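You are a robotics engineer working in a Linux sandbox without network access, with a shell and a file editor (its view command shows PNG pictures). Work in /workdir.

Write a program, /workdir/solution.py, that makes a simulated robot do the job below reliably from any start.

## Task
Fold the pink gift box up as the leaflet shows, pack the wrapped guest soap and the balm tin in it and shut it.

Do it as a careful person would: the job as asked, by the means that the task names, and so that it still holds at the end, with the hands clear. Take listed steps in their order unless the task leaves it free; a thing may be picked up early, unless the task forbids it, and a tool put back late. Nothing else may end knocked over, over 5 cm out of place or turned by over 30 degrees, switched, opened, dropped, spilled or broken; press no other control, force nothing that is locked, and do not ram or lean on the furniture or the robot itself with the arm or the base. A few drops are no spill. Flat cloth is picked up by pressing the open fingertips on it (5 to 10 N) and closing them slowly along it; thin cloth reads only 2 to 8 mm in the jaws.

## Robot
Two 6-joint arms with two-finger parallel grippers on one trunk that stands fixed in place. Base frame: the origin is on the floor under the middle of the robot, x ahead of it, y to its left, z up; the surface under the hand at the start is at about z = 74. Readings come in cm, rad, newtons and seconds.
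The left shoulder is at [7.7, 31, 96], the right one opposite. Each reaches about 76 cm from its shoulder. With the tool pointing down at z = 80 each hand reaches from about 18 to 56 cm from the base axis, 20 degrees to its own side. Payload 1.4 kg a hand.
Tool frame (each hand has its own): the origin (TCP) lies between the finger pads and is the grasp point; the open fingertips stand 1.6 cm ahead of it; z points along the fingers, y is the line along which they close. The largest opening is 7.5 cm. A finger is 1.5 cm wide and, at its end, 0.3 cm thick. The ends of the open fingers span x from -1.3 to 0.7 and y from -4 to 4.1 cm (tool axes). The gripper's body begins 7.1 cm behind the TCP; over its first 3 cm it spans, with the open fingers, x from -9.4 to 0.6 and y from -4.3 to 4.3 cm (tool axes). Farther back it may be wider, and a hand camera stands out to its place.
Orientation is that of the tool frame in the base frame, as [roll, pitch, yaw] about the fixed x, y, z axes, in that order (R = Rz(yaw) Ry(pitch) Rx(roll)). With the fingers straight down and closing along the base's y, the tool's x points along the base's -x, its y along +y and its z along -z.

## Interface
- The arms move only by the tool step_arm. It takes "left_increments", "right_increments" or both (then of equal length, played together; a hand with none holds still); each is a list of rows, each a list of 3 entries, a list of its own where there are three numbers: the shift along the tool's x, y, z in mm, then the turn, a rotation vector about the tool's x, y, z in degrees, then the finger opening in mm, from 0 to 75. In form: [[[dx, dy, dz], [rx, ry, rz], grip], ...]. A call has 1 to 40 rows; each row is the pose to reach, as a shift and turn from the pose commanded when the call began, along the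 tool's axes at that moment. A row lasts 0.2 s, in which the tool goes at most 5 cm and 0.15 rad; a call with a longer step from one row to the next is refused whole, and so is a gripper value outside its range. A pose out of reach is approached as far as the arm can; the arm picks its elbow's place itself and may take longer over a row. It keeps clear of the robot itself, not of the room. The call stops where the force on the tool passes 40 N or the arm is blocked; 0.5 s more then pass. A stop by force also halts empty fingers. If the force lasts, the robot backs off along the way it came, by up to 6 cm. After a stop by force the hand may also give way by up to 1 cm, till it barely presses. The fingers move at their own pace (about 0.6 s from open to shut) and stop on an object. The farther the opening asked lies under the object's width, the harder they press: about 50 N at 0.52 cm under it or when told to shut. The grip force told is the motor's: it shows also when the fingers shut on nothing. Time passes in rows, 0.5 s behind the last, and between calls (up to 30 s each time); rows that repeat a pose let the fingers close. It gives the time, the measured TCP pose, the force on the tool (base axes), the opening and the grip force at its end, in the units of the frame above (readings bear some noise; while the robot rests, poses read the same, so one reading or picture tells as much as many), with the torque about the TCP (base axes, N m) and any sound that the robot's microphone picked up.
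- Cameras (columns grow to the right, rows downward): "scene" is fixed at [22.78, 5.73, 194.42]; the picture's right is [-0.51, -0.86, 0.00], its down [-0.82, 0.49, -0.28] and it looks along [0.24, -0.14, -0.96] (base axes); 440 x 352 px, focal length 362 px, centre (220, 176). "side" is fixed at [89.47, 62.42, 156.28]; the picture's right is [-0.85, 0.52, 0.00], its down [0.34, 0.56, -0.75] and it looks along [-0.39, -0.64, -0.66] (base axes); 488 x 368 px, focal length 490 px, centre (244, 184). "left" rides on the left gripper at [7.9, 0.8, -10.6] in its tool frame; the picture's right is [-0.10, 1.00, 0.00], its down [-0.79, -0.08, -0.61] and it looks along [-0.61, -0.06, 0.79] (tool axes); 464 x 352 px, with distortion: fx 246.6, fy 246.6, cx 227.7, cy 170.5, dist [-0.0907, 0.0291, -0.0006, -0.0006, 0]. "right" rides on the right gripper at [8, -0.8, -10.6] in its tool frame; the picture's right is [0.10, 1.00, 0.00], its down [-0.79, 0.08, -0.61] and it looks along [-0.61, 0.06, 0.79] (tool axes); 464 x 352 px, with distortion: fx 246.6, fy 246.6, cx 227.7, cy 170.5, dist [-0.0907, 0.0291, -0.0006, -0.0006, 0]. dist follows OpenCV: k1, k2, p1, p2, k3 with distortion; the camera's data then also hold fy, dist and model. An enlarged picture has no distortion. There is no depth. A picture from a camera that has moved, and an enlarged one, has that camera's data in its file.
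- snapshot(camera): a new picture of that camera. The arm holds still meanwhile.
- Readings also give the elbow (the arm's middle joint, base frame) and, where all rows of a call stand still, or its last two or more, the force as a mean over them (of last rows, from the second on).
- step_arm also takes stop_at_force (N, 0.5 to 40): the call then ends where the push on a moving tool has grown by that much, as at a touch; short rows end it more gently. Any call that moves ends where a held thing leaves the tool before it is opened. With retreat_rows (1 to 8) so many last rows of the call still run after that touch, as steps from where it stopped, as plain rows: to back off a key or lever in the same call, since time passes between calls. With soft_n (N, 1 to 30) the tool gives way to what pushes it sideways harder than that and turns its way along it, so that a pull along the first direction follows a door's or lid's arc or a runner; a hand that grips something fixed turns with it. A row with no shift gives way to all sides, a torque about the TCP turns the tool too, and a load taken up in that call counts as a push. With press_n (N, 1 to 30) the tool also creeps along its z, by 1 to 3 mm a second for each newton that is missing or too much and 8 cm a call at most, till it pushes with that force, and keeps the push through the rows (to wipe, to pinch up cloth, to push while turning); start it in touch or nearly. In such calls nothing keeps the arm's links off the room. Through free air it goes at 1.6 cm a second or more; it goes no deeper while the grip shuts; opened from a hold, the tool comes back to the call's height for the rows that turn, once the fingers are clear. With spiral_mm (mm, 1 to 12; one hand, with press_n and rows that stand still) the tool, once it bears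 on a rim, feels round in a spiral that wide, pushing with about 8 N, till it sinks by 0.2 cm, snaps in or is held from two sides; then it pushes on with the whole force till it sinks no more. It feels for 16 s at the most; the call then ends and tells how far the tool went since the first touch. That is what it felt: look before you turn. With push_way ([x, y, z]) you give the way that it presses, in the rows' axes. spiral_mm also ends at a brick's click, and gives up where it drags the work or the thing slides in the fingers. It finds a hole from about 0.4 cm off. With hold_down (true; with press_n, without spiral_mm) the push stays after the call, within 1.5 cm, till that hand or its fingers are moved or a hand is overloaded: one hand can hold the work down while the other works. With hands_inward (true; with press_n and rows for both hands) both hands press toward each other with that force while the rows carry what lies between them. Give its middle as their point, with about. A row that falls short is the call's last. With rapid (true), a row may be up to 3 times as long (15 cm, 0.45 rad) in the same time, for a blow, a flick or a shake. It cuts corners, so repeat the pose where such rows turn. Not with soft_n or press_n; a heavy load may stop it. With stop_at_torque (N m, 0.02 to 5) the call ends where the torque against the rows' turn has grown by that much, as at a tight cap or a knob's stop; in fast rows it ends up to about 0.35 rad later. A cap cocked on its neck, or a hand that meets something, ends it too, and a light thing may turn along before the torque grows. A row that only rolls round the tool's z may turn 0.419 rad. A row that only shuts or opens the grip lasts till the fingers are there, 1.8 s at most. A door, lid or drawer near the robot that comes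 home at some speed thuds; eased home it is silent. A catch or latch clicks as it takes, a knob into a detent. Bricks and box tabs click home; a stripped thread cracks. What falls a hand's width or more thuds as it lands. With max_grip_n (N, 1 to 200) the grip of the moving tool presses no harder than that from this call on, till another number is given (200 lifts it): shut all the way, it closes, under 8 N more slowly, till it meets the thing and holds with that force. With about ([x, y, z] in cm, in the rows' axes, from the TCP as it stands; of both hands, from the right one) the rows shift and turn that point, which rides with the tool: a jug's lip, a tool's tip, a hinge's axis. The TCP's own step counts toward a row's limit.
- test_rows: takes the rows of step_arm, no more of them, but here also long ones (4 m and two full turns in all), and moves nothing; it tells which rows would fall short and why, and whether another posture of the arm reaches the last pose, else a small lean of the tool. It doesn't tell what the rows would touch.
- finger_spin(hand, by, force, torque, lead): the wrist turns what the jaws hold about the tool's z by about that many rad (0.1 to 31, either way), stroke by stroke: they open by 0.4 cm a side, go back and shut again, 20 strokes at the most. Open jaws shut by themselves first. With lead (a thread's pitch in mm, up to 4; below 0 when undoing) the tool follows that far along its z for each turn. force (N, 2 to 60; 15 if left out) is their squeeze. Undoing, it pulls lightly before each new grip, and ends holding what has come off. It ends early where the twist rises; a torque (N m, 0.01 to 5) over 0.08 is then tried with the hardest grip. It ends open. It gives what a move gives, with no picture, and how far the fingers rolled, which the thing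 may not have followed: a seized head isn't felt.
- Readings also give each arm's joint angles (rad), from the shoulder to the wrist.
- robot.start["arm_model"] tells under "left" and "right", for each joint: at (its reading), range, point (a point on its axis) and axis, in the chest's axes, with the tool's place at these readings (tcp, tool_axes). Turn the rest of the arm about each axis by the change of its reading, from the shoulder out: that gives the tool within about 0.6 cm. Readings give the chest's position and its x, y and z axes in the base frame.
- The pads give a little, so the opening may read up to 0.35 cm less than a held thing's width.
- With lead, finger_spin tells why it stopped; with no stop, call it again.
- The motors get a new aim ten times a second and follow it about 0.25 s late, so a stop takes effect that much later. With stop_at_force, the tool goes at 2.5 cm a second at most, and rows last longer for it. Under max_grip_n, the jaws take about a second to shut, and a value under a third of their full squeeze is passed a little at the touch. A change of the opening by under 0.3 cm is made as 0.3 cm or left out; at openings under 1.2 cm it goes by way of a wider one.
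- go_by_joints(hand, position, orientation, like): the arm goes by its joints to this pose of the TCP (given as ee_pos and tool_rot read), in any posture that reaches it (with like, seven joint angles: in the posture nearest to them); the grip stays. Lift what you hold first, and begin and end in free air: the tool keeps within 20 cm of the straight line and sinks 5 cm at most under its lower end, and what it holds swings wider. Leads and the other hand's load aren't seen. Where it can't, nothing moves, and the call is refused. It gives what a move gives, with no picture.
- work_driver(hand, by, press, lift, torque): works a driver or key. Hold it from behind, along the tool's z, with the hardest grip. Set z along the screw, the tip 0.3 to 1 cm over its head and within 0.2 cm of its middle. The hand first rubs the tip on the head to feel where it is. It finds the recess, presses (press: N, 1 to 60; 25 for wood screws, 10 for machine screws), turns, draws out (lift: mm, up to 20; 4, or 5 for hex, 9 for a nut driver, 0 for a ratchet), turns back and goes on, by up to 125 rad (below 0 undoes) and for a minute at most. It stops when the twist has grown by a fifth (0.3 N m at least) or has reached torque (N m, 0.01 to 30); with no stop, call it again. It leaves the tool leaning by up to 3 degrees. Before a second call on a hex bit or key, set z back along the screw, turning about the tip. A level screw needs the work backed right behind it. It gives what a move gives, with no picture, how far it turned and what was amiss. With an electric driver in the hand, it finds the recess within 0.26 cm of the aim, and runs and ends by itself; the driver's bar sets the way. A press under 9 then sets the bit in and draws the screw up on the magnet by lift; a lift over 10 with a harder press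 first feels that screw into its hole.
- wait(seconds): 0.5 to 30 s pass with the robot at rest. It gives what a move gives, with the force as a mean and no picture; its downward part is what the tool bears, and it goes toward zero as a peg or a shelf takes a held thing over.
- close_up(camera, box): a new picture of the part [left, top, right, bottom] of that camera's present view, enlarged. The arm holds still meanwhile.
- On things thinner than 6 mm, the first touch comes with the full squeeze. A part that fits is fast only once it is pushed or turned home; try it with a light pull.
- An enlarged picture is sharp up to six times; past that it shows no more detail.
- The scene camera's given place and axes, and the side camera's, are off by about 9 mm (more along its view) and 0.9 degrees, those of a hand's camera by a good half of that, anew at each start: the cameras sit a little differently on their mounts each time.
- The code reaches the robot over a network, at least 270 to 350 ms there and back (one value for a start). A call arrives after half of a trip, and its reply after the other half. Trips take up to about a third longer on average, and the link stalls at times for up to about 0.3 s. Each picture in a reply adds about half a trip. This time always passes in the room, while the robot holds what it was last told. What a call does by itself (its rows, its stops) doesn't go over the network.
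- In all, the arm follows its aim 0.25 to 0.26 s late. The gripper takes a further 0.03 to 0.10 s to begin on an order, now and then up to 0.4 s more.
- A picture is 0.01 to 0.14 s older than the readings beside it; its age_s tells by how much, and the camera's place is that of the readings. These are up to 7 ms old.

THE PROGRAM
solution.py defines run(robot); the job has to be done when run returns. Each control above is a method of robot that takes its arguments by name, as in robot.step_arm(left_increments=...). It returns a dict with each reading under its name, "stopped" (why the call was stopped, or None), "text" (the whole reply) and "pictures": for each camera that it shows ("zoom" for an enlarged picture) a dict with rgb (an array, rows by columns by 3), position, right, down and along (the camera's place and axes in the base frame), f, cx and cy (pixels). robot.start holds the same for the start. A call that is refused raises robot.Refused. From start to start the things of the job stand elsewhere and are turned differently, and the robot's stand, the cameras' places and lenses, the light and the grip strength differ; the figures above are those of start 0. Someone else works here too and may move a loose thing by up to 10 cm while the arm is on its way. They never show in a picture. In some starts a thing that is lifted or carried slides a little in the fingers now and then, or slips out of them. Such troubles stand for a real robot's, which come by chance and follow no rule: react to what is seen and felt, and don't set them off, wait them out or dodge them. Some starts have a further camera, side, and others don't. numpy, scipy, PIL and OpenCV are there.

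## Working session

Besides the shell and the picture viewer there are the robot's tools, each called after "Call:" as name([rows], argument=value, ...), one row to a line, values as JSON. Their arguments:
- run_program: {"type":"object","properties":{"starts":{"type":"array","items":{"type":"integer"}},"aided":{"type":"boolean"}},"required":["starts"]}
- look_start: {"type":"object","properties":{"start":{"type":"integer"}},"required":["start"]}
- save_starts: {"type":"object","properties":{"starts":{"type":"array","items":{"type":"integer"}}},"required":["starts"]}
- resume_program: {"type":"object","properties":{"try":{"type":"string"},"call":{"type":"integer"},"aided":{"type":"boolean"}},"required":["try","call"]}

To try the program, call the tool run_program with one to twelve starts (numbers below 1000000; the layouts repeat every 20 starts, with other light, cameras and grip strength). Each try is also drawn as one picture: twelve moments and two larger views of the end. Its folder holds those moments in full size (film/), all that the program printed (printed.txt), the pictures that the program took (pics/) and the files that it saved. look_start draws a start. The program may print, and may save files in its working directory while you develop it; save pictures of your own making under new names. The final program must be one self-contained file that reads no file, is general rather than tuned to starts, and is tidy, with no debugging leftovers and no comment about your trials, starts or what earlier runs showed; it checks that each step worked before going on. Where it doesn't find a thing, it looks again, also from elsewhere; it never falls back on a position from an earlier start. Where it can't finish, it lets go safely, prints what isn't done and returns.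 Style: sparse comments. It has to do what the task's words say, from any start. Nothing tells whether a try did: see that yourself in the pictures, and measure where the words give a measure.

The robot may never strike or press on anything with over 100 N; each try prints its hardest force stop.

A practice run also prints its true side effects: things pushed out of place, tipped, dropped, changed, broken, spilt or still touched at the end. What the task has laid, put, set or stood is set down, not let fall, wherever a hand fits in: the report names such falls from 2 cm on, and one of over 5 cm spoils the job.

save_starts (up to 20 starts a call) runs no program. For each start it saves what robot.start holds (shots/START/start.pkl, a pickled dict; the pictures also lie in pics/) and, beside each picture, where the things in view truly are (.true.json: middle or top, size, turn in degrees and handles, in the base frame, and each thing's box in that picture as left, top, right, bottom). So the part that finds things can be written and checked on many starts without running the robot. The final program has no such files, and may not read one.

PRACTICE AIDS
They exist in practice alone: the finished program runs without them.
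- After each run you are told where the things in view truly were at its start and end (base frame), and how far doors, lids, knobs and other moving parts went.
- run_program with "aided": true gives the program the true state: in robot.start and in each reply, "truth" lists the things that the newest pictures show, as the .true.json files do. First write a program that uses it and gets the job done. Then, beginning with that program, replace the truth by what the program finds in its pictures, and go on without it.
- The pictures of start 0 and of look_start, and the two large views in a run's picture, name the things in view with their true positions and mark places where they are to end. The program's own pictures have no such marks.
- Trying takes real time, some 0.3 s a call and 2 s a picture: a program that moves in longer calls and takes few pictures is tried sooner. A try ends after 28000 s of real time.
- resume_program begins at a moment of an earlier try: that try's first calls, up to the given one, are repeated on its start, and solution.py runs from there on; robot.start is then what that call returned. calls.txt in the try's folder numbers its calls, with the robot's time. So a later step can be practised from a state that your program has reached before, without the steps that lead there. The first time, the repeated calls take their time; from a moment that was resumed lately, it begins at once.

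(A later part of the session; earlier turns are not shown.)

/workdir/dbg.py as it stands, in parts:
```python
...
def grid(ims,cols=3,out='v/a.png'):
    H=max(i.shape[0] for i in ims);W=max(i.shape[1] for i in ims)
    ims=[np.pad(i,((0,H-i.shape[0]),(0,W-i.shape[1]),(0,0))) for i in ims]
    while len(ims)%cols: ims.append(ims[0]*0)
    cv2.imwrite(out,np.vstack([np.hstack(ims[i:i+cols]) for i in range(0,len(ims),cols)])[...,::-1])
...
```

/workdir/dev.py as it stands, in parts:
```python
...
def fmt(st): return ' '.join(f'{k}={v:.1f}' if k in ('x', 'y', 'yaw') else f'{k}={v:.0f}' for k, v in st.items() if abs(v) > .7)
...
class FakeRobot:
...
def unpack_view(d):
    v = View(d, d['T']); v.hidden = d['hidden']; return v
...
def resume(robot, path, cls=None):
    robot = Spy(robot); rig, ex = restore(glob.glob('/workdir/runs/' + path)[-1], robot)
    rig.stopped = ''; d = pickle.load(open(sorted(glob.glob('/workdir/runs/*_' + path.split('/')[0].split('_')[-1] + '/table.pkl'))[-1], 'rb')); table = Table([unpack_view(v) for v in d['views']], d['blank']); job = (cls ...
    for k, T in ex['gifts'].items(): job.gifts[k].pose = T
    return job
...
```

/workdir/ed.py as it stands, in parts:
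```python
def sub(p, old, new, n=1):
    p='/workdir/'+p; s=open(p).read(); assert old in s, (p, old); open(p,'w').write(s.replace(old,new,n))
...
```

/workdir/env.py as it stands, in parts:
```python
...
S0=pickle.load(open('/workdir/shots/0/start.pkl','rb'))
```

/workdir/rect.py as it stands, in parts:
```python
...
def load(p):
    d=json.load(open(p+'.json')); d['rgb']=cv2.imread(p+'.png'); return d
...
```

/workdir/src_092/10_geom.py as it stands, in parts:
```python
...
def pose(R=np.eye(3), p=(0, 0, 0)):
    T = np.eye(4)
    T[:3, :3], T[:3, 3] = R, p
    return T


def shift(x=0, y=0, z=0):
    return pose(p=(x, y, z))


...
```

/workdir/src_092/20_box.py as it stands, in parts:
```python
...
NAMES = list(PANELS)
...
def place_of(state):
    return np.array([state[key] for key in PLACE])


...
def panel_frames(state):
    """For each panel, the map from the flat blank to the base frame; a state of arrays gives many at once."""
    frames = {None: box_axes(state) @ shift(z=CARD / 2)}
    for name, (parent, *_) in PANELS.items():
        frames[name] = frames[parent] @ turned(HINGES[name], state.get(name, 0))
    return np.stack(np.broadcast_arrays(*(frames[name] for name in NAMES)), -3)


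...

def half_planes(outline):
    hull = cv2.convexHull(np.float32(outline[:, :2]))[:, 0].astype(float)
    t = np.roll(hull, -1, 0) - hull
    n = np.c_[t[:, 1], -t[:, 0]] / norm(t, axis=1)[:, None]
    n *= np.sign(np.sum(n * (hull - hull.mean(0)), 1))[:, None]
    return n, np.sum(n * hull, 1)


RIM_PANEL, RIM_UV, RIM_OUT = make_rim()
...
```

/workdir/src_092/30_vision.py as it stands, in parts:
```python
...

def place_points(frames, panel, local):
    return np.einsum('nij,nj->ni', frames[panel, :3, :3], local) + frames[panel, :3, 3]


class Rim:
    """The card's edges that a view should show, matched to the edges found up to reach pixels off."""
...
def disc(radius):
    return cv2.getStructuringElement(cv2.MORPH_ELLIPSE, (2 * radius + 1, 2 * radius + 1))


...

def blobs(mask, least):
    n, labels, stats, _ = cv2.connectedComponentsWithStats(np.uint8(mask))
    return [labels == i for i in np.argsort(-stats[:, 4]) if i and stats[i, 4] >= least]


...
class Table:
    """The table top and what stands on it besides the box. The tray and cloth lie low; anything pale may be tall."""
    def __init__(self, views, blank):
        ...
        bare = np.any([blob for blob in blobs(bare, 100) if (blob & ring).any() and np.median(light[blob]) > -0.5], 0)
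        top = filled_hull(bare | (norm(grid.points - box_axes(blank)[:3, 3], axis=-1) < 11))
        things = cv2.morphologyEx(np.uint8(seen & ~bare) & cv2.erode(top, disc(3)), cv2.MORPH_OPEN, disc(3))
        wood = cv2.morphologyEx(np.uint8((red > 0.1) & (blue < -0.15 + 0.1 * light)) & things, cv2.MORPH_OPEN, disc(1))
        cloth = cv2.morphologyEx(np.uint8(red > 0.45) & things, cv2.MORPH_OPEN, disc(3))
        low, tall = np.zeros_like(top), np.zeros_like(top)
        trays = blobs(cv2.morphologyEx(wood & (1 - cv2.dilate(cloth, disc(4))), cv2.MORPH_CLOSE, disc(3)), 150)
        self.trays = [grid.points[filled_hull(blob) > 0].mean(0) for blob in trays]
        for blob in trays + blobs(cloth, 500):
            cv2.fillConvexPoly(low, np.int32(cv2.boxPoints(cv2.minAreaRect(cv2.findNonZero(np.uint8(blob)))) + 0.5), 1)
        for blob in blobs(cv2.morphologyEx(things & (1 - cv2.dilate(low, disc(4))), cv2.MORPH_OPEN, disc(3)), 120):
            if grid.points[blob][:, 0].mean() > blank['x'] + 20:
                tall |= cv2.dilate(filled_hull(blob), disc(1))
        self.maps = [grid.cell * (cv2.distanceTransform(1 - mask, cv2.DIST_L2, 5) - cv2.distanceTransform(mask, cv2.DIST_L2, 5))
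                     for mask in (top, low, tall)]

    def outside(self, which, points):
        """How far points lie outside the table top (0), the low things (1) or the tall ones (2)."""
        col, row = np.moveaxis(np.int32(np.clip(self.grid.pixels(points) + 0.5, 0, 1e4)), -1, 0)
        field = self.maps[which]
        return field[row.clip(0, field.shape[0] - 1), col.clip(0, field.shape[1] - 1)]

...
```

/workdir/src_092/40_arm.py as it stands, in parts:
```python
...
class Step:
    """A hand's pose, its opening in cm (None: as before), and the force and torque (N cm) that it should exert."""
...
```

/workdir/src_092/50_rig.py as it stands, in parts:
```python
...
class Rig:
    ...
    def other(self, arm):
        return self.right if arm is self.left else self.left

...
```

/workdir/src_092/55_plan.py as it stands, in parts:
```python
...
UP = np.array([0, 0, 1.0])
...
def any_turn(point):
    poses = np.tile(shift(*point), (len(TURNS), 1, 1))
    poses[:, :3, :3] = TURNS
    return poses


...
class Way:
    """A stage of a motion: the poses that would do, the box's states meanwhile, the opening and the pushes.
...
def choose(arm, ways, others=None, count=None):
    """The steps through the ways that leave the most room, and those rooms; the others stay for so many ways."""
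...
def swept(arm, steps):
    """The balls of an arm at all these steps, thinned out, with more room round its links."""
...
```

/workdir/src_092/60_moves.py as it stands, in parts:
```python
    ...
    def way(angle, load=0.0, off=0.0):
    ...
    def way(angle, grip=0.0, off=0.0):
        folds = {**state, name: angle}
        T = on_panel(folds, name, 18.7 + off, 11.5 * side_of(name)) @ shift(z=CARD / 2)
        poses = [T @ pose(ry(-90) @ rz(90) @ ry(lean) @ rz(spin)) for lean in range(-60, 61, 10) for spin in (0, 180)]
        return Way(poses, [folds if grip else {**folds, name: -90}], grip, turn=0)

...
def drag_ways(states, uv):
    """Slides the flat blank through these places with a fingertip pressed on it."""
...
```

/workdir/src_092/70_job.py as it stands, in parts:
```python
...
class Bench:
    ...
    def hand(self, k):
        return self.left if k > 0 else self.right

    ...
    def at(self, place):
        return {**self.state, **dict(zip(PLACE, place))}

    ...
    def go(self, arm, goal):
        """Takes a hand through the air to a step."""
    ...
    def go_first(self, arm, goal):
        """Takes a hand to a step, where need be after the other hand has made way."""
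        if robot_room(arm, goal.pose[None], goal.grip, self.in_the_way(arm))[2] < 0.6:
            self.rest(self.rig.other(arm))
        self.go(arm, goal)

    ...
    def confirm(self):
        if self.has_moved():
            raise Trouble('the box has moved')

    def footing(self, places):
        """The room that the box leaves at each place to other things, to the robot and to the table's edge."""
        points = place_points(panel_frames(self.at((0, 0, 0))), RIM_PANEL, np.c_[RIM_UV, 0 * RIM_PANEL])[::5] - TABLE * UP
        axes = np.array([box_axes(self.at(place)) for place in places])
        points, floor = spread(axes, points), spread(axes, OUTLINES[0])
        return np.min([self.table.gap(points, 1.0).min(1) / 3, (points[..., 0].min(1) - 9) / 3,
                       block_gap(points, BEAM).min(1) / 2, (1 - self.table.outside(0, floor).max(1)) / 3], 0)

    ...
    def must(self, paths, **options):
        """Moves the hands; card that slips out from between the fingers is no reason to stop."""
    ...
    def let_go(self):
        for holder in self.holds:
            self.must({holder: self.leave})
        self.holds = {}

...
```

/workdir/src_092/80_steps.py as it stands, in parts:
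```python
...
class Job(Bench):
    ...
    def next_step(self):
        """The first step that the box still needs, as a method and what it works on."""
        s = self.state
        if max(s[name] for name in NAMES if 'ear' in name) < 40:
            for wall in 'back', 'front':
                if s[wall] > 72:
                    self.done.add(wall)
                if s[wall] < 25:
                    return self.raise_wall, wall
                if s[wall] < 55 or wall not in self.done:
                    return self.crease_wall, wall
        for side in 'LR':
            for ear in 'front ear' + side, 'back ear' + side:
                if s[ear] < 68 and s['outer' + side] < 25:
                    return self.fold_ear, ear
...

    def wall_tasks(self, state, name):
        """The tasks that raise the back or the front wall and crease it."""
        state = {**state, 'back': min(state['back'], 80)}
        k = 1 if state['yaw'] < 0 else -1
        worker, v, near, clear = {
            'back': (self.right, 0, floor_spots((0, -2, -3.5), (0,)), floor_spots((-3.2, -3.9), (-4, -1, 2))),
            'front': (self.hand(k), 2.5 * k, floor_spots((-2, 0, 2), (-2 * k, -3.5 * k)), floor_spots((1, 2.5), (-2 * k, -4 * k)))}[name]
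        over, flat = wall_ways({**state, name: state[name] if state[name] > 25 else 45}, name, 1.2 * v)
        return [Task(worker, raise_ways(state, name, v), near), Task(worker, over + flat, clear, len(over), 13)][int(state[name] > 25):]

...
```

```bash
cd /workdir; grep -n -A14 -E "^def (hold_way|drag_ways|floor_spots|rim_spots)" src/60_moves.py; cat dev.py; cat src/50_rig.py
```

```text
141:def hold_way(states, spots, force):
142-    """Presses the box down at one of the spots; on top of a wall the hand leans away from the lid."""
143-    B, (_, v, height) = box_axes(states[0]), spots[0]
144-    poses = np.concatenate([any_turn(apply(B, spot)) for spot in spots])
145-    if height > 1:
146-        poses = poses[abs(np.sign(v) * poses[:, :3, 2] @ B[:3, 1] + 0.62) < 0.16]
147-    return Way(poses, states, 0, [(force * bearing(states[0], spots[0]), None)])
148-
149-
150:def floor_spots(us, vs):
151-    return cuboid(us, vs, (CARD,))
152-
153-
154:def drag_ways(states, uv):
155-    """Slides the flat blank through these places with a fingertip pressed on it."""
156-    points = [apply(box_axes(state), (*uv, CARD)) for state in states]
157-    upright = TURNS[:, 2, 2] < -cos(40)
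158-
159-    def way(i, rise=0.0, force=0 * UP):
160-        poses = any_turn(points[i] + rise * UP)[upright]
161-        digging = np.maximum(0, poses[:, :2, 2] @ force[:2])
162-        return Way(poses, [states[i]], 0, [(force, None)], 12, digging + 0.2 * poses[:, 2, 2])
163-
164-    ways = [way(0, 2), way(0), way(0, 0, -4 * UP)]
165-    ways += [way(i, 0, 2.2 * d / (norm(d) + 0.1) - 4 * UP) for i, d in enumerate(np.diff(points, axis=0), 1)]
166-    return ways + [way(-1), way(-1, 3)]
167-
168-
--
234:def rim_spots(k):
235-    return cuboid((-2, 0, 2), (8.5 * k,), (7.1,))
236-
237-
238-def brush(state, v, facing, force=0.0, slope=0.0, off=0.0, yields=20):
239-    """Sets the side of the shut fingers against the tuck's edge; it faces, and pushes, so many degrees downward."""
240-    B = box_axes(state)[:3, :3]
241-    ends, roots = cuboid((0.6, -0.6), (-0.3, 0.3), (0,)), cuboid((0.6, -3.8), (-1.6, 1.6), (-5,))
242-    normal, push = (B @ ry(a)[:, 0] for a in (facing, slope))
243-    point = on_panel(state, 'tuck', 29.4, v)[:3, 3] - off * normal
244-    marks, ridges = ((TURNS @ rows.T).transpose(0, 2, 1) for rows in (0.6 * ends + 0.4 * roots, roots - ends))
245-    first = np.arange(len(TURNS)), np.argmax(marks @ normal, 1)
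246-    ridge = ridges[first] @ B
247-    miss = abs(np.degrees(np.arctan2(ridge[:, 0], ridge[:, 2])) - facing)
248-    good = (miss < 8) & (abs(ridge[:, 1]) < 0.7 * ridge[:, 2])
# ---- development harness (not part of the final program)
import pickle, os, sys, time
np.set_printoptions(precision=2, suppress=True, linewidth=170)
GIFT_NAMES = {'soap': 'wrapped guest soap', 'tin': 'balm tin'}
def say(*a, **k):
    with open('log.txt', 'a') as f: print(*a, **k, file=f)
class Spy:
    def __init__(s, robot):
        s._r = robot; s.start = robot.start; s.Refused = robot.Refused; s.n = 0; s.T = {}; s.log = []; s.clock = 0; s.seen(robot.start)
    def seen(s, r):
        for t in r.get('truth', []) or []: s.T[t['name'].replace('pink gift box', 'box').strip()] = dict(t, n=s.n)
        s.clock = r.get('clock', s.clock)
    def __getattr__(s, name):
        def f(**kw):
            r = getattr(s._r, name)(**kw); s.n += 1; s.seen(r); s.last = r
            if name in ('step_arm', 'wait'):
                for l in r['text'].split('\n'):
                    if l.strip() and not l.startswith(('clock', 'left_', 'right_', 'chest', 'right joints', 'left joints')) and 'so far' not in l: say(f' [{s.n}]>>', l.replace('out of reach, approached as far as the arm can','OOR').replace('; the commanded pose is now the measured one','')[:110], end=' ')
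            if 'box' in s.T:
                with open('trace.txt', 'a') as f: f.write(f"{s.n} {s.clock:.0f} {name} " + fmt(s.truth()) + ''.join(' | %s %s %.0f' % (k[-4:], np.array(s.T[k]['centre']), s.T[k]['yaw']) for k in GIFT_NAMES.values() if k in s.T) + ''.join(' | %s w%.2f g%.0f %s' % (a, r.get(a + '_width', 0), r.get(a + '_gripper_force', 0), np.array(r.get(a + '_ee_pos', [0])).round(1)) for a in ('left', 'right')) + '\n')
            return r
        return f
    def angles(s):
        short = lambda k: k[4:].replace('left ', 'L').replace('right ', 'R').replace(' wall', '').replace('wall ', '').replace('front ear', 'fe').replace('back ear', 'be').replace('lid ', '').replace(' flap', '')
        return ' '.join(f"{short(k)}={t['now']:.0f}" + ('?' if t['n'] < s.n - 1 else '') for k, t in s.T.items() if 'now' in t and abs(t['now']) > .7)
    def truth(s):
        b = s.T['box']; st = dict(x=b['centre'][0], y=b['centre'][1], yaw=wrap(b['yaw'] + 90))
        for k, t in s.T.items():
            if 'now' in t:
                w = k[4:].split(); side = {'left': 'L', 'right': 'R'}.get(w[0], '')
                if side: w = w[1:]
                nm = ' '.join(w[:2]) if 'ear' in w else 'top' if 'top' in w else 'wing' if 'wing' in w else 'tuck' if 'tuck' in w else w[0]
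                if nm + side in PANELS: st[nm + side] = t['now']
        F = panel_frames(dict(st, x=0, y=0, yaw=0)); A = [0j]; B = [complex(*b['centre'][:2])]
        for k, i, c in (('lid', 'lid', (17.92, 0)), ('left inner wall', 'innerL', (0, 19.66)), ('right inner wall', 'innerR', (0, -19.66)), ('left outer wall', 'outerL', (0, 12.24)), ('right outer wall', 'outerR', (0, -12.24)), ('front wall', 'front', (-9.05, 0)), ('back wall', 'back', (9.05, 0))):
            t = s.T.get('box ' + k)
            if t and t['n'] == b['n'] and i in ('outerL', 'outerR', 'front', 'back'): A.append(complex(*apply(F[NAMES.index(i)], (*c, 0))[:2])); B.append(complex(*t['centre'][:2]))
        if len(A) > 2:
            A = np.array(A); B = np.array(B); r = np.sum((B - B.mean()) * np.conj(A - A.mean())); st['yaw'] += np.clip(wrap(np.degrees(np.angle(r)) - st['yaw']), -.5, .5)
        return st
    def box(s):
        st = s.truth(); T = s.T['gauge']['T'] @ box_axes(st)
        return dict(st, x=T[0, 3], y=T[1, 3], yaw=np.degrees(np.arctan2(T[1, 0], T[0, 0])))
    def set_gauge(s, box): s.T['gauge'] = dict(T=box_axes(box) @ inv(box_axes(s.truth())))
def freeze(o):
    d = dict(o.__dict__); d.pop('robot', None); d.pop('rig', None); d.pop('table', None); return d
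def ck_key(rig): return ' '.join('%.2f' % v for a in rig.arms for v in np.insert(a.q, 2, 0))
def checkpoint(name, rig, **extra):
    arms = [dict(freeze(a), step=a.step.__dict__) for a in rig.arms]
    d = {k: v for k, v in freeze(rig).items() if k not in ('left', 'right', 'arms')}
    pickle.dump(dict(arms=arms, rig=d, extra=extra, n=rig.robot.n, T=rig.robot.T), open(f'ck_{name}.pkl', 'wb'))
    open(f'ck_{name}.key', 'w').write(ck_key(rig))
    pass
def restore(path, robot):
    c = pickle.load(open(path, 'rb')); rig = Rig.__new__(Rig); rig.__dict__.update(c['rig']); rig.robot = robot
    arms = []
    for d in c['arms']:
        a = Arm.__new__(Arm); a.__dict__.update(d); a.step = Step(**a.step); a.skews = np.cross(np.eye(3), a.axes[:, None]); arms.append(a)
    rig.left, rig.right = rig.arms = tuple(arms); robot.n = c['n']; robot.T = {**c['T'], **robot.T}
    return rig, c['extra']
def tipin(arm, state): return (inv(box_axes(state)) @ arm.now())[:3, 3]
def fmt(st): return ' '.join(f'{k}={v:.1f}' if k in ('x', 'y', 'yaw') else f'{k}={v:.0f}' for k, v in st.items() if abs(v) > .7)
def tell(steps, room, state=None, every=1):
    B = inv(box_axes(state)) if state else np.eye(4)
    for s, r in list(zip(steps, room))[::every]:
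        T = B @ s.pose; z = T[:3, 2]; tilt = np.degrees(np.arccos(-z[2])); az = np.degrees(np.arctan2(z[1], z[0]))
        S = (rz(az) @ ry(-tilt) @ DOWN).T @ T[:3, :3]
        print('  p%5.1f%6.1f%5.1f az%5.0f tilt%3.0f spin%5.0f' % (*T[:3, 3], az, tilt, np.degrees(np.arctan2(S[1, 0], S[0, 0]))), np.minimum(r, 2).round(1))
class FakeRobot:
    Refused = Exception
    def __init__(s, st): s.start = st

def thaw(cls, d):
    o = cls.__new__(cls); o.__dict__.update(d); return o
def pack_view(v): return dict(rgb=v.rgb, T=v.T, f=v.f, dist=v.dist, cx=v.centre[0] + .5, cy=v.centre[1] + .5, hidden=v.hidden)
def unpack_view(d):
    v = View(d, d['T']); v.hidden = d['hidden']; return v
def short(k): return k.replace('front ear', 'fe').replace('back ear', 'be').replace('outer', 'o').replace('inner', 'i').replace('top', 't').replace('wing', 'w')
def diff(a, b, tol=1.5): return ' '.join(f'{k}={v:.1f}' if k in PLACE else f'{short(k)}={v:.0f}' for k, v in a.items() if abs(v - b.get(k, 0)) > (.3 if k in 'xy' else tol))
def errors(st, truth):
    e = {k: st[k] - truth[k] for k in st}
    for k in 'LR': e['top' + k] += e.pop('inner' + k)
    return ' '.join(f'{short(k)}{v:+.1f}' if k in PLACE else f'{short(k)}{v:+.0f}' for k, v in e.items() if abs(v) > (.35 if k in 'xy' else 1.3 if k == 'yaw' else 5 if k in ('front', 'back', 'lid') else 14))
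class Dev(Job):
    use_truth = False; stop = None; tag = ''
    def true_state(s): return {**dict.fromkeys(NAMES[1:], 0.), **s.rig.robot.box()}
    def track(s, views, free):
        rec = dict(tag=s.tag, seen=s.seen, expected=s.state, truth=s.true_state(), views=[pack_view(v) for v in views], free=list(free))
        st, misfit = Job.track(s, views, free); clear = misfit < .07; n = s.rig.robot.n; bad = errors(st, rec['truth'])
        if len(views) > 1 and (bad or not clear or s.keep): pickle.dump(rec, open(f'obs_{n:04d}.pkl', 'wb'))
        if len(views) > 1 and (bad or not clear): say(f'\n   err{n}', bad, '' if clear else 'UNCLEAR%.2f' % misfit, end='')
        return st, misfit
    keep = False; last = None
    def observe(s):
        r = s.rig.robot; before = s.last or s.seen; Job.observe(s); truth = s.last = s.true_state()
        if s.use_truth: s.state = s.seen = truth
        say('\n  =>', diff(truth, before), f'[n{r.n} t{r.clock:.0f}]'); s.ck()
    def has_moved(s, *a):
        old = s.state; m = Job.has_moved(s, *a)
        if m: say('MOVED', (place_of(s.state) - place_of(old)).round(1), 'err', (place_of(s.state) - place_of(s.true_state())).round(1), end=' ')
        return m
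    def true_gifts(s):
        r = s.rig.robot
        return {k: r.T['gauge']['T'] @ pose(rz(r.T[n]['yaw']), np.r_[r.T[n]['centre'][:2], r.T[n]['foot_top_z'][0]]) for k, n in GIFT_NAMES.items() if n in r.T}
    def spot(s, gift, views, centre, reach, cell=.25):
        ok = Job.spot(s, gift, views, centre, reach, cell); T = s.true_gifts().get(gift.name, np.eye(4))
        say('spot', (gift.pose - T)[:2, 3].round(1) if ok else 'NONE', end=' ')
        if not ok or norm((gift.pose - T)[:2, 3]) > .7: pickle.dump(dict(name=gift.name, truth=s.true_state(), views=[pack_view(v) for v in views], gifts=s.true_gifts(), centre=centre), open(f'gift_{s.rig.robot.n:04d}.pkl', 'wb'))
        return ok
    def next_step(s):
        n = Job.next_step(s); s.tag = n and n[0].__name__ + ' ' + n[1]
        if s.stop and s.tag and s.tag.startswith(s.stop): raise Trouble('stop')
        if n and getattr(s, 'said', None) != (s.tag, s.rig.robot.n): s.said = (s.tag, s.rig.robot.n); say('#', s.tag, end=' ')
        return n
    def drag(s, place): say('drag', np.round(place), end=' '); Job.drag(s, place)
    def carry(s, place): say('carry', np.round(place), end=' '); Job.carry(s, place)
    def begin(s, task):
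        room = s.plan(task)[2]; say('room', room[:-1].min(0).round(1), room[-1].round(1), end=' '); return Job.begin(s, task)
    def follow(s, worker, steps, pace=.8, feel=False):
        s.following = (worker, s.true_state()); s.lag = 0; s.wide = 0
        try: Job.follow(s, worker, steps, pace, feel)
        finally: s.following = None; say('lag%.1f' % s.lag + ('w%.1f' % s.wide) * bool(s.wide > .6), end=' ')
    following = None
    def must(s, paths, **o):
        try: Job.must(s, paths, **o)
        finally:
            if s.following:
                t = s.true_state(); name = s.tag.split(' ', 1)[1]; keys = {'inner': ['outer' + name[-1], 'top' + name[-1], name], 'lid': ['lid', 'tuck'], 'tuck': ['lid', 'tuck']}.get(name.rstrip('LR'), [name])
                w = s.following[0]; s.lag = max(s.lag, norm((w.step.pose - w.now())[:3, 3])); s.wide = max(s.wide, w.width - w.step.grip)
                if name == 'back' and w is s.left: keys = ['back', 'lid']
                say('/'.join('%.0f' % t[k] for k in keys), end=' ')
    def back_off(s): say('\n  !! back off', end=' '); Job.back_off(s)
    def ck(s):
        d = {k: v for k, v in s.__dict__.items() if k in ('state', 'seen', 'done', 'tries')}
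        checkpoint(f'{s.rig.robot.n:04d}', s.rig, job=d, gifts={k: g.pose for k, g in s.gifts.items()})
def resume(robot, path, cls=None):
    robot = Spy(robot); rig, ex = restore(glob.glob('/workdir/runs/' + path)[-1], robot)
    rig.stopped = ''; d = pickle.load(open(sorted(glob.glob('/workdir/runs/*_' + path.split('/')[0].split('_')[-1] + '/table.pkl'))[-1], 'rb')); table = Table([unpack_view(v) for v in d['views']], d['blank']); job = (cls or Dev)(rig, ex['job']['state'], table); job.__dict__.update(ex['job'])
    for k, T in ex['gifts'].items(): job.gifts[k].pose = T
    return job
def fresh(robot, cls=None):
    robot = Spy(robot); rig = Rig(robot); T0 = globals()['Table']
    def Tab(views, blank): pickle.dump(dict(views=[pack_view(v) for v in views], blank=blank), open('table.pkl', 'wb')); return T0(views, blank)
    globals()['Table'] = Tab; blank, table = survey(rig); globals()['Table'] = T0
    robot.set_gauge(blank); say('cal', fmt(blank), 'gauge', twist(robot.T['gauge']['T']), 'n', robot.n)
    job = (cls or Dev)(rig, blank, table); job.ck(); return job
def finish(job):
    try: job.run(); print('DONE', end=' '); job.withdraw()
    except Trouble as t: print('FAILED', t, end=' ')
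    print(job.tag, f't={job.rig.robot.clock:.0f} n={job.rig.robot.n} cpu={time.process_time():.0f}', {k: v for k, v in job.tries.items() if v > 1})
import glob
def auto_resume(robot, run='*', cls=None):
    q = np.array([*robot.start['left_joint angles'], *robot.start['right_joint angles']])
    fs = sorted(glob.glob(f'/workdir/runs/{run}/ck_*.key'))[::-1]; f = min(fs, key=lambda f: round(abs(np.array(open(f).read().split(), float) - q).max(), 2))
    say('resumed', f); return resume(robot, f[len('/workdir/runs/'):-3] + 'pkl', cls)
def hand_points(width):
    parts = hand_hulls(width)
    return np.concatenate([np.unique((p[:, None] + p[None]).reshape(-1, 3) / 2, axis=0) for p in parts])


HAND = hand_points(7.5)


def beam_gap(poses):
    """The room between hands at these poses and the beam or what stands on it."""
    points = np.einsum('...ij,nj->...ni', poses[..., :3, :3], HAND) + poses[..., None, :3, 3]
    points[..., 1] = abs(points[..., 1])
    return np.min([norm(np.maximum(0, np.maximum(block.min(0) - points, points - block.max(0))), axis=-1).min(-1)
                   for block in (BEAM, SHOULDER, MAST)], 0)


def row_count(A, B, pace, turn):
    way = twist(inv(A) @ B)
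    return max(norm(way[:3]) / pace, np.degrees(norm(way[3:])) / turn)


def lowest(T):
    return apply(T, HAND)[:, 2].min() - TABLE


class Rig:
    """Moves the arms and takes pictures, allowing for the errors of arms and cameras."""

    def __init__(self, robot):
        self.robot = robot
        self.left, self.right = self.arms = Arm(robot.start, 'left'), Arm(robot.start, 'right')
        scene = robot.start['pictures']['scene']
        self.scene_picture, self.scene_pose = scene, camera_pose(scene)
        self.heard = self.stopped = ''

    def other(self, arm):
        return self.right if arm is self.left else self.left

    def play(self, rows, free=False, **options):
        """Runs a row of steps with each arm; False if the motion was cut short."""
        orders = {arm: [(arm.aim, arm.step.grip)] for arm in rows}
        for i in range(max(len(steps) for steps in rows.values())):
            steps = {arm: r[min(i, len(r) - 1)] for arm, r in rows.items()}
            ends = {arm: (orders[arm][-1][0], arm.order(step)) for arm, step in steps.items()}
            count = int(max(row_count(*e, 4.7, 8.2) for e in ends.values())) + 1
            for arm, step in steps.items():
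                orders[arm] += [(blend(*ends[arm], (n + 1) / count), step.grip) for n in range(count)]
                arm.step = step
        for first in range(1, len(orders[arm]), 40):
            arguments = dict(options)
            for arm, all_rows in orders.items():
                part = all_rows[first:first + 40]
                ways = [(twist(inv(arm.aim) @ T), grip) for T, grip in part]
                arguments[arm.name + '_increments'] = [
                    [(10 * w[:3]).tolist(), np.degrees(w[3:]).tolist(), float(np.clip(10 * grip, 0, 75))]
                    for w, grip in ways]
                arm.aim = part[-1][0]
            reply = self.robot.step_arm(**arguments)
            self.heard, self.stopped = self.heard + reply['text'], reply['stopped'] or ''
            for arm in self.arms:
                arm.note(reply)
            if reply['stopped'] or 'out of reach' in reply['text']:
                for arm in orders:
                    arm.forget_aim()
                return False
        for arm in orders if free else ():
            arm.aim = blend(arm.aim, arm.read, 0.6)
        return True

    def move(self, paths, pace=2.0, turn=6.0, hold=1, **options):
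        """Takes each hand through its steps on straight lines, in time with the other hand."""
        rows = {arm: [arm.step] for arm in paths}
        for i in range(max(len(path) for path in paths.values())):
            legs = {}
            for arm, path in paths.items():
                a, b = rows[arm][-1], path[min(i, len(path) - 1)]
                legs[arm] = a, Step(b.pose, a.grip if b.grip is None else b.grip, b.force, b.torque)
            count = int(max(max(row_count(a.pose, b.pose, pace, turn), norm(a.force - b.force) / 2.5)
                            for a, b in legs.values())) + 1
            for arm, (a, b) in legs.items():
                rows[arm] += [a.toward(b, (n + 1) / count) for n in range(count)]
        return self.play({arm: r[1:] + r[-1:] * hold for arm, r in rows.items()}, **options)

    def route(self, arm, goal, clear):
        """Poses that lead through the air to the goal, with the hand that high over the table on the way."""
        def raised(T, height):
            best = T
            for rise in np.arange(1, height - lowest(T) + 1):
                for back in range(12):
                    inward = (arm.shoulder - T[:3, 3]) * (1, 1, 0)
                    higher = shift(*(inward / norm(inward) * back + (0, 0, rise))) @ T
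                    if arm.joints(higher)[1] > 0.02:
                        best = higher
                        break
            return best

        start = arm.step.pose
        for height in np.arange(clear, 36, 3):
            a, b = raised(start, height), raised(goal, height)
            qa, qb = arm.joints(a)[0], arm.joints(b)[0]
            across = [arm.chain(qa + t * (qb - qa))[0] @ TIP for t in np.linspace(0, 1, 9)[1:-1]]
            ends = min(beam_gap(start), beam_gap(goal), 2.5)
            if beam_gap(np.array(across)).min() >= ends and min(map(lowest, across)) > clear - 2:
                break
        return [a, *across, b, goal]

    def travel(self, goals, clear=10.0):
        """Brings each hand to its step by way of the given height."""
        for _ in range(2):
            rows = {}
            for arm, goal in goals.items():
                poses = [arm.step.pose, *self.route(arm, goal.pose, clear)]
                time = np.cumsum([0] + [row_count(A, B, 3.8, 7) + 1e-6 for A, B in zip(poses, poses[1:])])
                marks = np.interp(np.linspace(0, time[-1], int(time[-1]) + 2)[1:-1], time, np.arange(len(time)))
                rows[arm] = [Step(blend(poses[int(m)], poses[int(m) + 1], m % 1), goal.grip if m > 1 else arm.step.grip)
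                             for m in marks] + [goal] * 3
            if self.play(rows, free=True):
                return
        raise Trouble('an arm could not get where it was sent')

    def look(self, arm):
        view = View(self.robot.snapshot(camera=arm.name)['pictures'][arm.name], arm.camera())
        view.hide(arm.hulls(own_view=True) + self.other(arm).hulls() + [BEAM])
        return view

    def look_down(self, centre=None, size=50.0):
        """A view from the scene camera, enlarged to that size around a point."""
        if centre is None:
            picture = self.robot.snapshot(camera='scene')['pictures']['scene']
        else:
            whole = View(self.scene_picture, self.scene_pose)
            frame = np.array([whole.w, whole.h])
            half = frame / 2 * min(1, whole.f * size / whole.depth(centre) / whole.h)
            middle = np.clip(whole.project(np.asarray(centre)), half, frame - half)
            picture = self.robot.close_up(camera='scene', box=[*map(float, middle - half), *map(float, middle + half)])
            picture = picture['pictures']['zoom']
        view = View(picture, self.scene_pose)
        view.hide(self.left.hulls() + self.right.hulls() + [BEAM], 2)
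        return view

    def rest_pose(self, arm):
        return Step(pose(rz(20 * arm.side) @ ry(-20) @ DOWN, (33, 48 * arm.side, TABLE + 20)), 7.5)

    def rest(self, *arms, clear=10.0):
        self.travel({arm: self.rest_pose(arm) for arm in arms or self.arms}, clear)


class Calibration:
    """Learns the errors of both arms and all cameras from pictures of the flat blank and of the fingertips."""

    def __init__(self, rig):
        self.rig, self.sights, self.tips = rig, [], []
        self.scene_start = camera_pose(rig.scene_picture)

    def run(self):
        """Returns the blank's place, or None if the blank was not seen well or did not stay there."""
        rig = self.rig
        self.blank, score = find_blank(rig.look_down())
        centre = apply(box_axes(self.blank), (4, 0, 0))
        if score < 0.4 or not self.sight(None, rig.look_down(centre, 56)):
            return None
        for arm in rig.right, rig.left:
            good = 0
            for goal in self.viewpoints(arm, centre):
                rig.travel({arm: Step(goal, 7.5)}, 7)
                if self.sight(arm, rig.look(arm)):
                    good += 1
                    if good < 3 and self.has_moved(centre):
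                        good = 0
                        break
                    if good == 1:
                        self.see_fingers(arm, goal)
                    if good < 3:
                        self.solve()
            rig.rest(arm)
            if good < 4 or self.has_moved(centre):
                return None
        return self.solve()

    def has_moved(self, centre):
        state = Tracker([self.rig.look_down(centre, 70)], self.blank, self.blank, []).run()
        return (abs(place_of(state) - place_of(self.blank)) > (0.9, 0.9, 3)).any()

    def viewpoints(self, arm, centre):
        goals, k = [], -arm.side
        for yaw, tilt, lean, distance in ((10, 10, 0, 32), (0, 0, 20, 27), (0, 40, 10, 25), (45, 15, -10, 25),
                                          (90, 5, 10, 27), (90, 30, 15, 28), (60, 35, 20, 27)):
            R = rx(k * tilt) @ ry(-lean) @ rz(k * yaw) @ DOWN
            eye = pose(R) @ inv(TIP) @ arm.mount
            T = pose(R, centre - eye[:3, 3] - distance * eye[:3, 2])
            T = shift(z=max(0, 6 - lowest(T))) @ T
            moves = cuboid(range(-16, 17, 2), range(-24, 25, 2), range(0, 13, 3))
            poses = np.array([shift(*m) @ T for m in moves[np.argsort(norm(moves, axis=1))]])
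            poses = poses[arm.joints(poses)[1] > 0.12]
            goals += [P for P in poses[:200] if beam_gap(P) > 3.5][:1]
        return goals

    def sight(self, arm, view):
        seen, _ = find_blank(view, self.blank)
        if sum(a is arm for a, *_ in self.sights) >= 2:
            seen = self.blank
        H = locate_camera(view, seen)
        if H is not None:
            scatter = inv(H) / 4 + np.diag([0.03] * 3 + [0.001] * 3) ** 2
            posture = (arm.q, arm.loads(arm.q)) if arm else None
            self.sights.append((arm, posture, inv(view.T) @ box_axes(seen), np.linalg.cholesky(inv(scatter)).T))
        return H is not None

    def see_fingers(self, arm, goal):
        for grip, box, k in (7.5, [110, 110, 200, 190], -1), (7.5, [255, 110, 345, 190], 1), (0, [185, 110, 275, 190], 0):
            if grip != arm.step.grip:
                self.rig.move({arm: [Step(goal, grip)]}, hold=4)
            ray = fingertip_ray(self.rig.robot.close_up(camera=arm.name, box=box)['pictures']['zoom'])
            if ray is not None:
                self.tips.append((arm, (0.6, k * (arm.width / 2 + 0.13), 1.4), ray))

    def solve(self):
        """Fits all errors at once; returns the blank's place."""
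        arms, blank = self.rig.arms, self.blank
        scatter = np.r_[ERROR_SPREAD, ERROR_SPREAD, [1.0] * 3, [0.016] * 3, 10, 10, 10]

        def unpack(x):
            x = x * scatter
            return (dict(zip(arms, x[:42].reshape(2, 21) + USUAL_ERROR)), self.scene_start @ nudge(x[42:48]),
                    {key: blank[key] + d for key, d in zip(('x', 'y', 'yaw'), x[48:])})

        def misfit(x):
            errors, scene, state = unpack(x)
            to_box, parts = inv(box_axes(state)), [x]
            for arm, posture, box_seen, weight in self.sights:
                eye = scene
                if arm:
                    eye = arm.true_tool(posture[0], errors[arm], posture[1]) @ arm.mount @ nudge(errors[arm][15:])
                parts.append(weight @ twist(box_seen @ to_box @ eye))
            for arm, tip, ray in self.tips:
                p = apply(inv(arm.mount @ nudge(errors[arm][15:])), tip)
                parts.append((p[:2] / p[2] - ray) / 0.002)
            return np.concatenate(parts)

        fit = least_squares(misfit, np.zeros(len(scatter)), method='lm', max_nfev=4 * len(scatter), diff_step=None)
        errors, self.rig.scene_pose, self.blank = unpack(fit.x)
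        for arm in arms:
            arm.error = errors[arm]
        self.misfit = np.sqrt(np.mean(fit.fun ** 2))
        return self.blank
```

```bash
cd /workdir; export OMP_NUM_THREADS=1 OPENBLAS_NUM_THREADS=1; cat env.py; cat > t68.py <<'E'
from env import *
seen=set()
for f in sorted(glob.glob('runs/09*/table.pkl')+glob.glob('runs/08[5-9]*/table.pkl'))[::-1]:
    s=int(f.split('start')[1].split('/')[0])
    if s in seen: continue
    seen.add(s)
    d=pickle.load(open(f,'rb')); t=Table([unpack_view(v) for v in d['views']],d['blank'])
    P=place_points(panel_frames(d['blank']),RIM_PANEL,np.c_[RIM_UV,0*RIM_PANEL])
    g=t.outside(1,P); print(s,s%20,fmt(d['blank']),'low %.1f'%g.min(),NAMES[RIM_PANEL[g.argmin()]],'tall %.1f'%t.outside(2,P).min())
E
python t68.py
```

```text
import glob,pickle,json,time,re,os,sys
for f in sorted(glob.glob('/workdir/src/[1-9]*.py')): exec(open(f).read())
exec(open('/workdir/dbg.py').read()); exec(open('/workdir/dev.py').read())
S0=pickle.load(open('/workdir/shots/0/start.pkl','rb'))
38 18 x=25.7 y=-18.2 yaw=-35.2 low 7.1 innerL tall 12.0
34 14 x=32.1 y=-4.2 yaw=26.6 low -2.0 tuck tall 12.0
33 13 x=32.6 y=-29.1 yaw=25.8 low 5.1 tuck tall 11.4
29 9 x=28.2 y=-14.9 low 3.5 innerL tall 7.3
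22 2 x=26.8 y=-5.1 yaw=-2.6 low 1.0 tuck tall 8.1
8 8 x=27.2 yaw=16.3 low 0.7 wingL tall 15.0
16 16 x=36.3 y=-4.5 yaw=34.8 low -1.0 tuck tall 13.5
15 15 x=27.6 y=-15.5 yaw=-23.6 low 5.8 innerL tall 10.4
14 14 x=32.3 y=-4.5 yaw=26.8 low -2.0 tuck tall 11.4
11 11 x=37.4 y=-11.0 yaw=21.0 low 2.1 tuck tall 11.7
10 10 x=28.6 y=-4.1 yaw=31.3 low 2.0 tuck tall 13.0
9 9 x=28.1 y=-15.0 low 3.5 innerL tall 6.4
3 3 x=39.7 y=-16.3 yaw=11.4 low 3.0 tuck tall 10.2
2 2 x=26.7 y=-5.1 yaw=-2.5 low -0.5 tuck tall 7.0
13 13 x=32.6 y=-29.1 yaw=25.6 low 5.2 wingL tall 11.5
1 1 x=36.7 y=-14.5 yaw=13.7 low 1.0 tuck tall 7.3
0 0 x=33.6 y=-16.6 yaw=9.7 low 2.0 tuck tall 14.4
7 7 x=26.7 y=-6.8 yaw=-0.7 low 4.1 innerL tall 9.0
6 6 x=40.7 y=-14.6 yaw=-30.4 low 3.2 innerL tall 10.0
12 12 x=24.1 y=-5.1 yaw=-31.4 low 8.5 innerL tall 8.5
5 5 x=32.6 y=-14.8 yaw=-32.0 low 4.5 innerL tall 8.5
4 4 x=32.8 y=-17.0 yaw=-2.2 low 6.8 innerL tall 13.6
17 17 x=25.7 y=-22.5 yaw=36.3 low 0.7 tuck tall 10.9
```

```bash
cd /workdir; python - <<'E'
from ed import *
p='src/30_vision.py'
sub(p,'''def blobs(mask, least):''','''def filled_oblong(mask):
    corners = cv2.boxPoints(cv2.minAreaRect(cv2.findNonZero(np.uint8(mask))))
    return cv2.fillConvexPoly(np.zeros(mask.shape, np.uint8), np.int32(corners + 0.5), 1)


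def blobs(mask, least):''')
sub(p,'''        for blob in trays + blobs(cloth, 500):
            cv2.fillConvexPoly(low, np.int32(cv2.boxPoints(cv2.minAreaRect(cv2.findNonZero(np.uint8(blob)))) + 0.5), 1)
''','''        self.cloths = [grid.points[cv2.erode(filled_oblong(blob), disc(6)) > 0] for blob in blobs(cloth, 500)]
        for blob in trays + blobs(cloth, 500):
            low |= filled_oblong(blob)
''')
p='src/20_box.py'
sub(p,'''def half_planes(outline):''','''def rim_points(state):
    return place_points(panel_frames(state), RIM_PANEL, np.c_[RIM_UV, 0 * RIM_PANEL])


def half_planes(outline):''')
sub('src/30_vision.py','''def place_points(frames, panel, local):
    return np.einsum('nij,nj->ni', frames[panel, :3, :3], local) + frames[panel, :3, 3]


''','')
sub(p,'''def rim_points(state):''','''def place_points(frames, panel, local):
    return np.einsum('nij,nj->ni', frames[panel, :3, :3], local) + frames[panel, :3, 3]


def rim_points(state):''')
p='src/70_job.py'
sub(p,'''place_points(panel_frames(self.at((0, 0, 0))), RIM_PANEL, np.c_[RIM_UV, 0 * RIM_PANEL])[::5]''','rim_points(self.at((0, 0, 0)))[::5]')
p='src/60_moves.py'
sub(p,'def drag_ways(states, uv):','def drag_ways(states, uv, press=4.0):')
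sub(p,'way(0, 0, -4 * UP)]','way(0, 0, -press * UP)]')
sub(p,'way(i, 0, 2.2 * d / (norm(d) + 0.1) - 4 * UP)','way(i, 0, press * (0.55 * d / (norm(d) + 0.1) - UP))')
p='src/80_steps.py'
sub(p,'''        s = self.state
        if max(s[name] for name in NAMES if 'ear' in name) < 40:
''','''        s = self.state
        if s['back'] < 25 and self.tries['pull_free', 'blank'] < 2 and self.caught():
            return self.pull_free, 'blank'
        if max(s[name] for name in NAMES if 'ear' in name) < 40:
''')
sub(p,'''    def wall_tasks(self, state, name):''','''    def caught(self):
        """Where a cloth lies on the blank, how deep, and points of that cloth; or None."""
        rim = rim_points(self.state)
        depth = -self.table.outside(1, rim)
        for cloth in self.table.cloths:
            if depth.max() > 0.75 and (norm(cloth - rim[depth.argmax()], axis=1) < 6).any():
                return rim[depth.argmax()], depth.max(), cloth

    def pull_free(self, _):
        """Draws the blank out from under a cloth, while the other hand holds that down at its far side."""
        point, depth, cloth = self.caught()
        away = (point - cloth.mean(0)) * (1, 1, 0)
        worker, holder = self.hand(away[1]), self.hand(-away[1])
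        distance = norm(cloth - point, axis=1)
        far = cloth[distance > 0.7 * distance.max()]
        poses = np.concatenate([any_turn(spot + 3.5 * UP) for spot in far[::1 + len(far) // 7]])
        (above,), _ = choose(holder, [Way(poses, [self.state], extra=poses[:, 2, 2])])
        states = [self.at(place_of(self.state) + t * (depth + 5) * away / norm(away)) for t in (0, 0.3, 0.6, 1)]
        steps, _ = max((choose(worker, drag_ways(states, (u, 0), 8), swept(holder, [above])) for u in (0, 4, 9)),
                       key=lambda option: min(option[1].min(), 0.8))
        self.go_first(holder, above)
        self.go(worker, steps[0])
        self.confirm()
        self.holds, self.leave = {holder: above}, [above]
        self.must({holder: [Step(shift(z=-3.3) @ above.pose)]}, pace=0.7)
        self.state = states[-1]
        self.must({worker: steps}, pace=0.8)
        self.let_go()

    def wall_tasks(self, state, name):''')
E
grep -n "place_points(panel_frames" src/*.py; cat mock.py; cat mk.sh; grep -n -A16 "^class Step" src/40_arm.py
```

```text
src/20_box.py:112:    return place_points(panel_frames(state), RIM_PANEL, np.c_[RIM_UV, 0 * RIM_PANEL])
# kinematic dry run: python mock.py RUN/ck_x.pkl [ex]   (catches Python errors only)
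exec(open('/workdir/env.py').read())
os.makedirs('/tmp/mock',exist_ok=True); os.chdir('/tmp/mock'); os.system('rm -f /tmp/mock/*.txt')
class Mock:
    Refused=Exception
    def __init__(s): s.start=S0; s.t=0
    def reply(s,**k):
        r=dict(clock=s.t,text='',stopped=None,pictures={**S0['pictures'],'zoom':S0['pictures']['scene']})
        for a in job.rig.arms:
            T=a.order(Step(a.step.pose)); q=a.joints(T@TIP)[0]; T=a.chain(q)[0]; g=a.step.grip
            if g==0 and 'pack' in (job.tag or ''): g=job.gifts[job.tag[5:]].size[1]
            if g==0 and 'wing' in (job.tag or ''): g=.25
            r.update({a.name+'_joint angles':np.insert(q,2,0),a.name+'_ee_pos':T[:3,3],a.name+'_tool_rot':Rotation.from_matrix(T[:3,:3]).as_euler('xyz'),a.name+'_width':g,a.name+'_gripper_force':0})
        if 'lock' in (job.tag or ''): r['text']='click click'
        return r
    def step_arm(s,**k): s.t+=1; r=s.reply(); r['pictures']={}; return r
    snapshot=close_up=wait=reply
class Dry(Dev):
    def true_state(s): return dict(s.state)
    def ck(s): ck_key(s.rig)
    def track(s,views,free): return dict(s.state),0
    def overhead(s,m): return None
    def spot(s,gift,views,centre,reach,cell=.25):
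        if gift.pose is None: gift.pose=pose(rz(20),(36,12+9*gift.round,74.6))
        return True
job=resume(Mock(),sys.argv[1],Dry)
finish(job); print(open('log.txt').read()[-int(sys.argv[2]) if len(sys.argv)>2 else -1500:])
#!/bin/bash
# mk.sh [experiment]: build solution.py
if [ -z "$1" ]; then cat src/*.py > solution.py; else (echo "import os; os.environ['OMP_NUM_THREADS']=os.environ['OPENBLAS_NUM_THREADS']='1'"; cat src/[1-9]*.py dev.py ex/$1.py) > solution.py; fi
python -m py_compile solution.py
python /workdir/lint.py
19:class Step:
20-    """A hand's pose, its opening in cm (None: as before), and the force and torque (N cm) that it should exert."""
21-
22-    def __init__(self, pose, grip=None, force=(0, 0, 0), torque=(0, 0, 0)):
23-        self.pose, self.grip, self.force, self.torque = pose, grip, np.array(force, float), np.array(torque, float)
24-
25-    def toward(self, other, t):
26-        return Step(blend(self.pose, other.pose, t), self.grip + t * (other.grip - self.grip),
27-                    self.force + t * (other.force - self.force), self.torque + t * (other.torque - self.torque))
28-
29-    def push(self, force, point):
30-        """The same step with a further force, exerted at that point."""
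31-        return Step(self.pose, self.grip, self.force + force, self.torque + np.cross(point - self.pose[:3, 3], force))
32-
33-    def placed(self, T):
34-        return Step(T @ self.pose, self.grip, T[:3, :3] @ self.force, T[:3, :3] @ self.torque)
35-
```

```bash
cd /workdir; export OMP_NUM_THREADS=1 OPENBLAS_NUM_THREADS=1; python - <<'E'
from ed import *
sub('src/80_steps.py','''        worker, holder = self.hand(away[1]), self.hand(-away[1])
''','''        worker = self.hand(away[1])
        holder = self.rig.other(worker)
''')
E
cat > t69.py <<'E'
from env import *
os.chdir('/tmp/mock')
for ck in sys.argv[1:]:
    job=resume(FakeRobot(S0),ck); c=job.caught(); print(ck, c and (c[0],c[1],c[2].mean(0),len(c[2])))
    if not c: continue
    c0=choose
    def ch(arm,ways,*a):
        s,r=c0(arm,ways,*a); print(arm.name,s[0].pose[:3,3],s[0].pose[:3,2],s[-1].pose[:3,3],r.min(0)); return s,r
    choose=ch
    job.go_first=job.go=lambda a,s:None; job.confirm=lambda:None; job.must=lambda p,**o:None
    job.pull_free('blank'); print(fmt(job.state), job.footing([place_of(job.state)])); choose=c0
E
ls runs/091_start16/ck_00*.pkl | head -1;  ls runs/091_start14/ck_00*.pkl | head -1; python t69.py 092_start34/ck_0049.pkl $(ls runs/091_start16/ck_00*.pkl | head -1 | cut -c6-) $(ls runs/091_start14/ck_00*.pkl | head -1 | cut -c6-); cat t66.py
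```

```text
runs/091_start16/ck_0049.pkl
runs/091_start14/ck_0049.pkl
092_start34/ck_0049.pkl (array([60.81,  4.01, 74.15]), np.float32(2.0), array([70.25, 10.75, 74.  ]), 832)
x=26.4 y=-8.3 yaw=26.6 [0.56]
091_start16/ck_0049.pkl (array([63.75,  7.23, 74.15]), np.float32(1.0), array([74.87, 14.99, 74.  ]), 873)
x=31.4 y=-7.9 yaw=34.8 [0.17]
091_start14/ck_0049.pkl (array([60.79,  4.27, 74.15]), np.float32(2.0), array([70.5 , 10.75, 74.  ]), 858)
x=26.4 y=-8.4 yaw=26.8 [0.5]
from env import *
from PIL import Image
r=sys.argv[1]; blank=dict(zip(PLACE,map(float,sys.argv[2].split(','))))
fs=[f for f in sorted(glob.glob(f'runs/{r}/pics/*_{sys.argv[3]}.png'))][1:1+int(sys.argv[4])]; ims=[]
for f in fs:
    j=json.load(open(f[:-3]+'json')); j['rgb']=np.array(Image.open(f).convert('RGB')); v=View(j,camera_pose(j))
    T=v.T@inv(Arm(S0,sys.argv[3]).mount)@TIP
    v.hide([apply(T,p) for p in hand_hulls(7.5)][:5]+[BEAM])
    seen,sc=find_blank(v,blank); H=locate_camera(v,seen); rim=Rim(v,seen,3); e=rim.error(panel_frames(seen))
    print(f[-12:],fmt(seen),'score %.2f'%sc,'ok' if H is not None else 'NO',len(e),'%.2f'%np.mean((rim.weight>.3)&(abs(e)<2)),'w>.3 %.2f'%np.mean(rim.weight>.3))
    im=v.rgb.copy(); im[v.card]=im[v.card]//2+(0,0,120)
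    for p,w,x in zip(rim.px,rim.weight,e): cv2.circle(im,tuple(np.int32(p)),1,(0,255,0) if w>.3 and abs(x)<2 else (255,0,0),-1)
    ims+=[im]
ims.append(v.rgb)
while len(ims)%3: ims.append(0*im)
cv2.imwrite('v/a.png',np.vstack([np.hstack(ims[i:i+3]) for i in range(0,len(ims),3)])[...,::-1])
```

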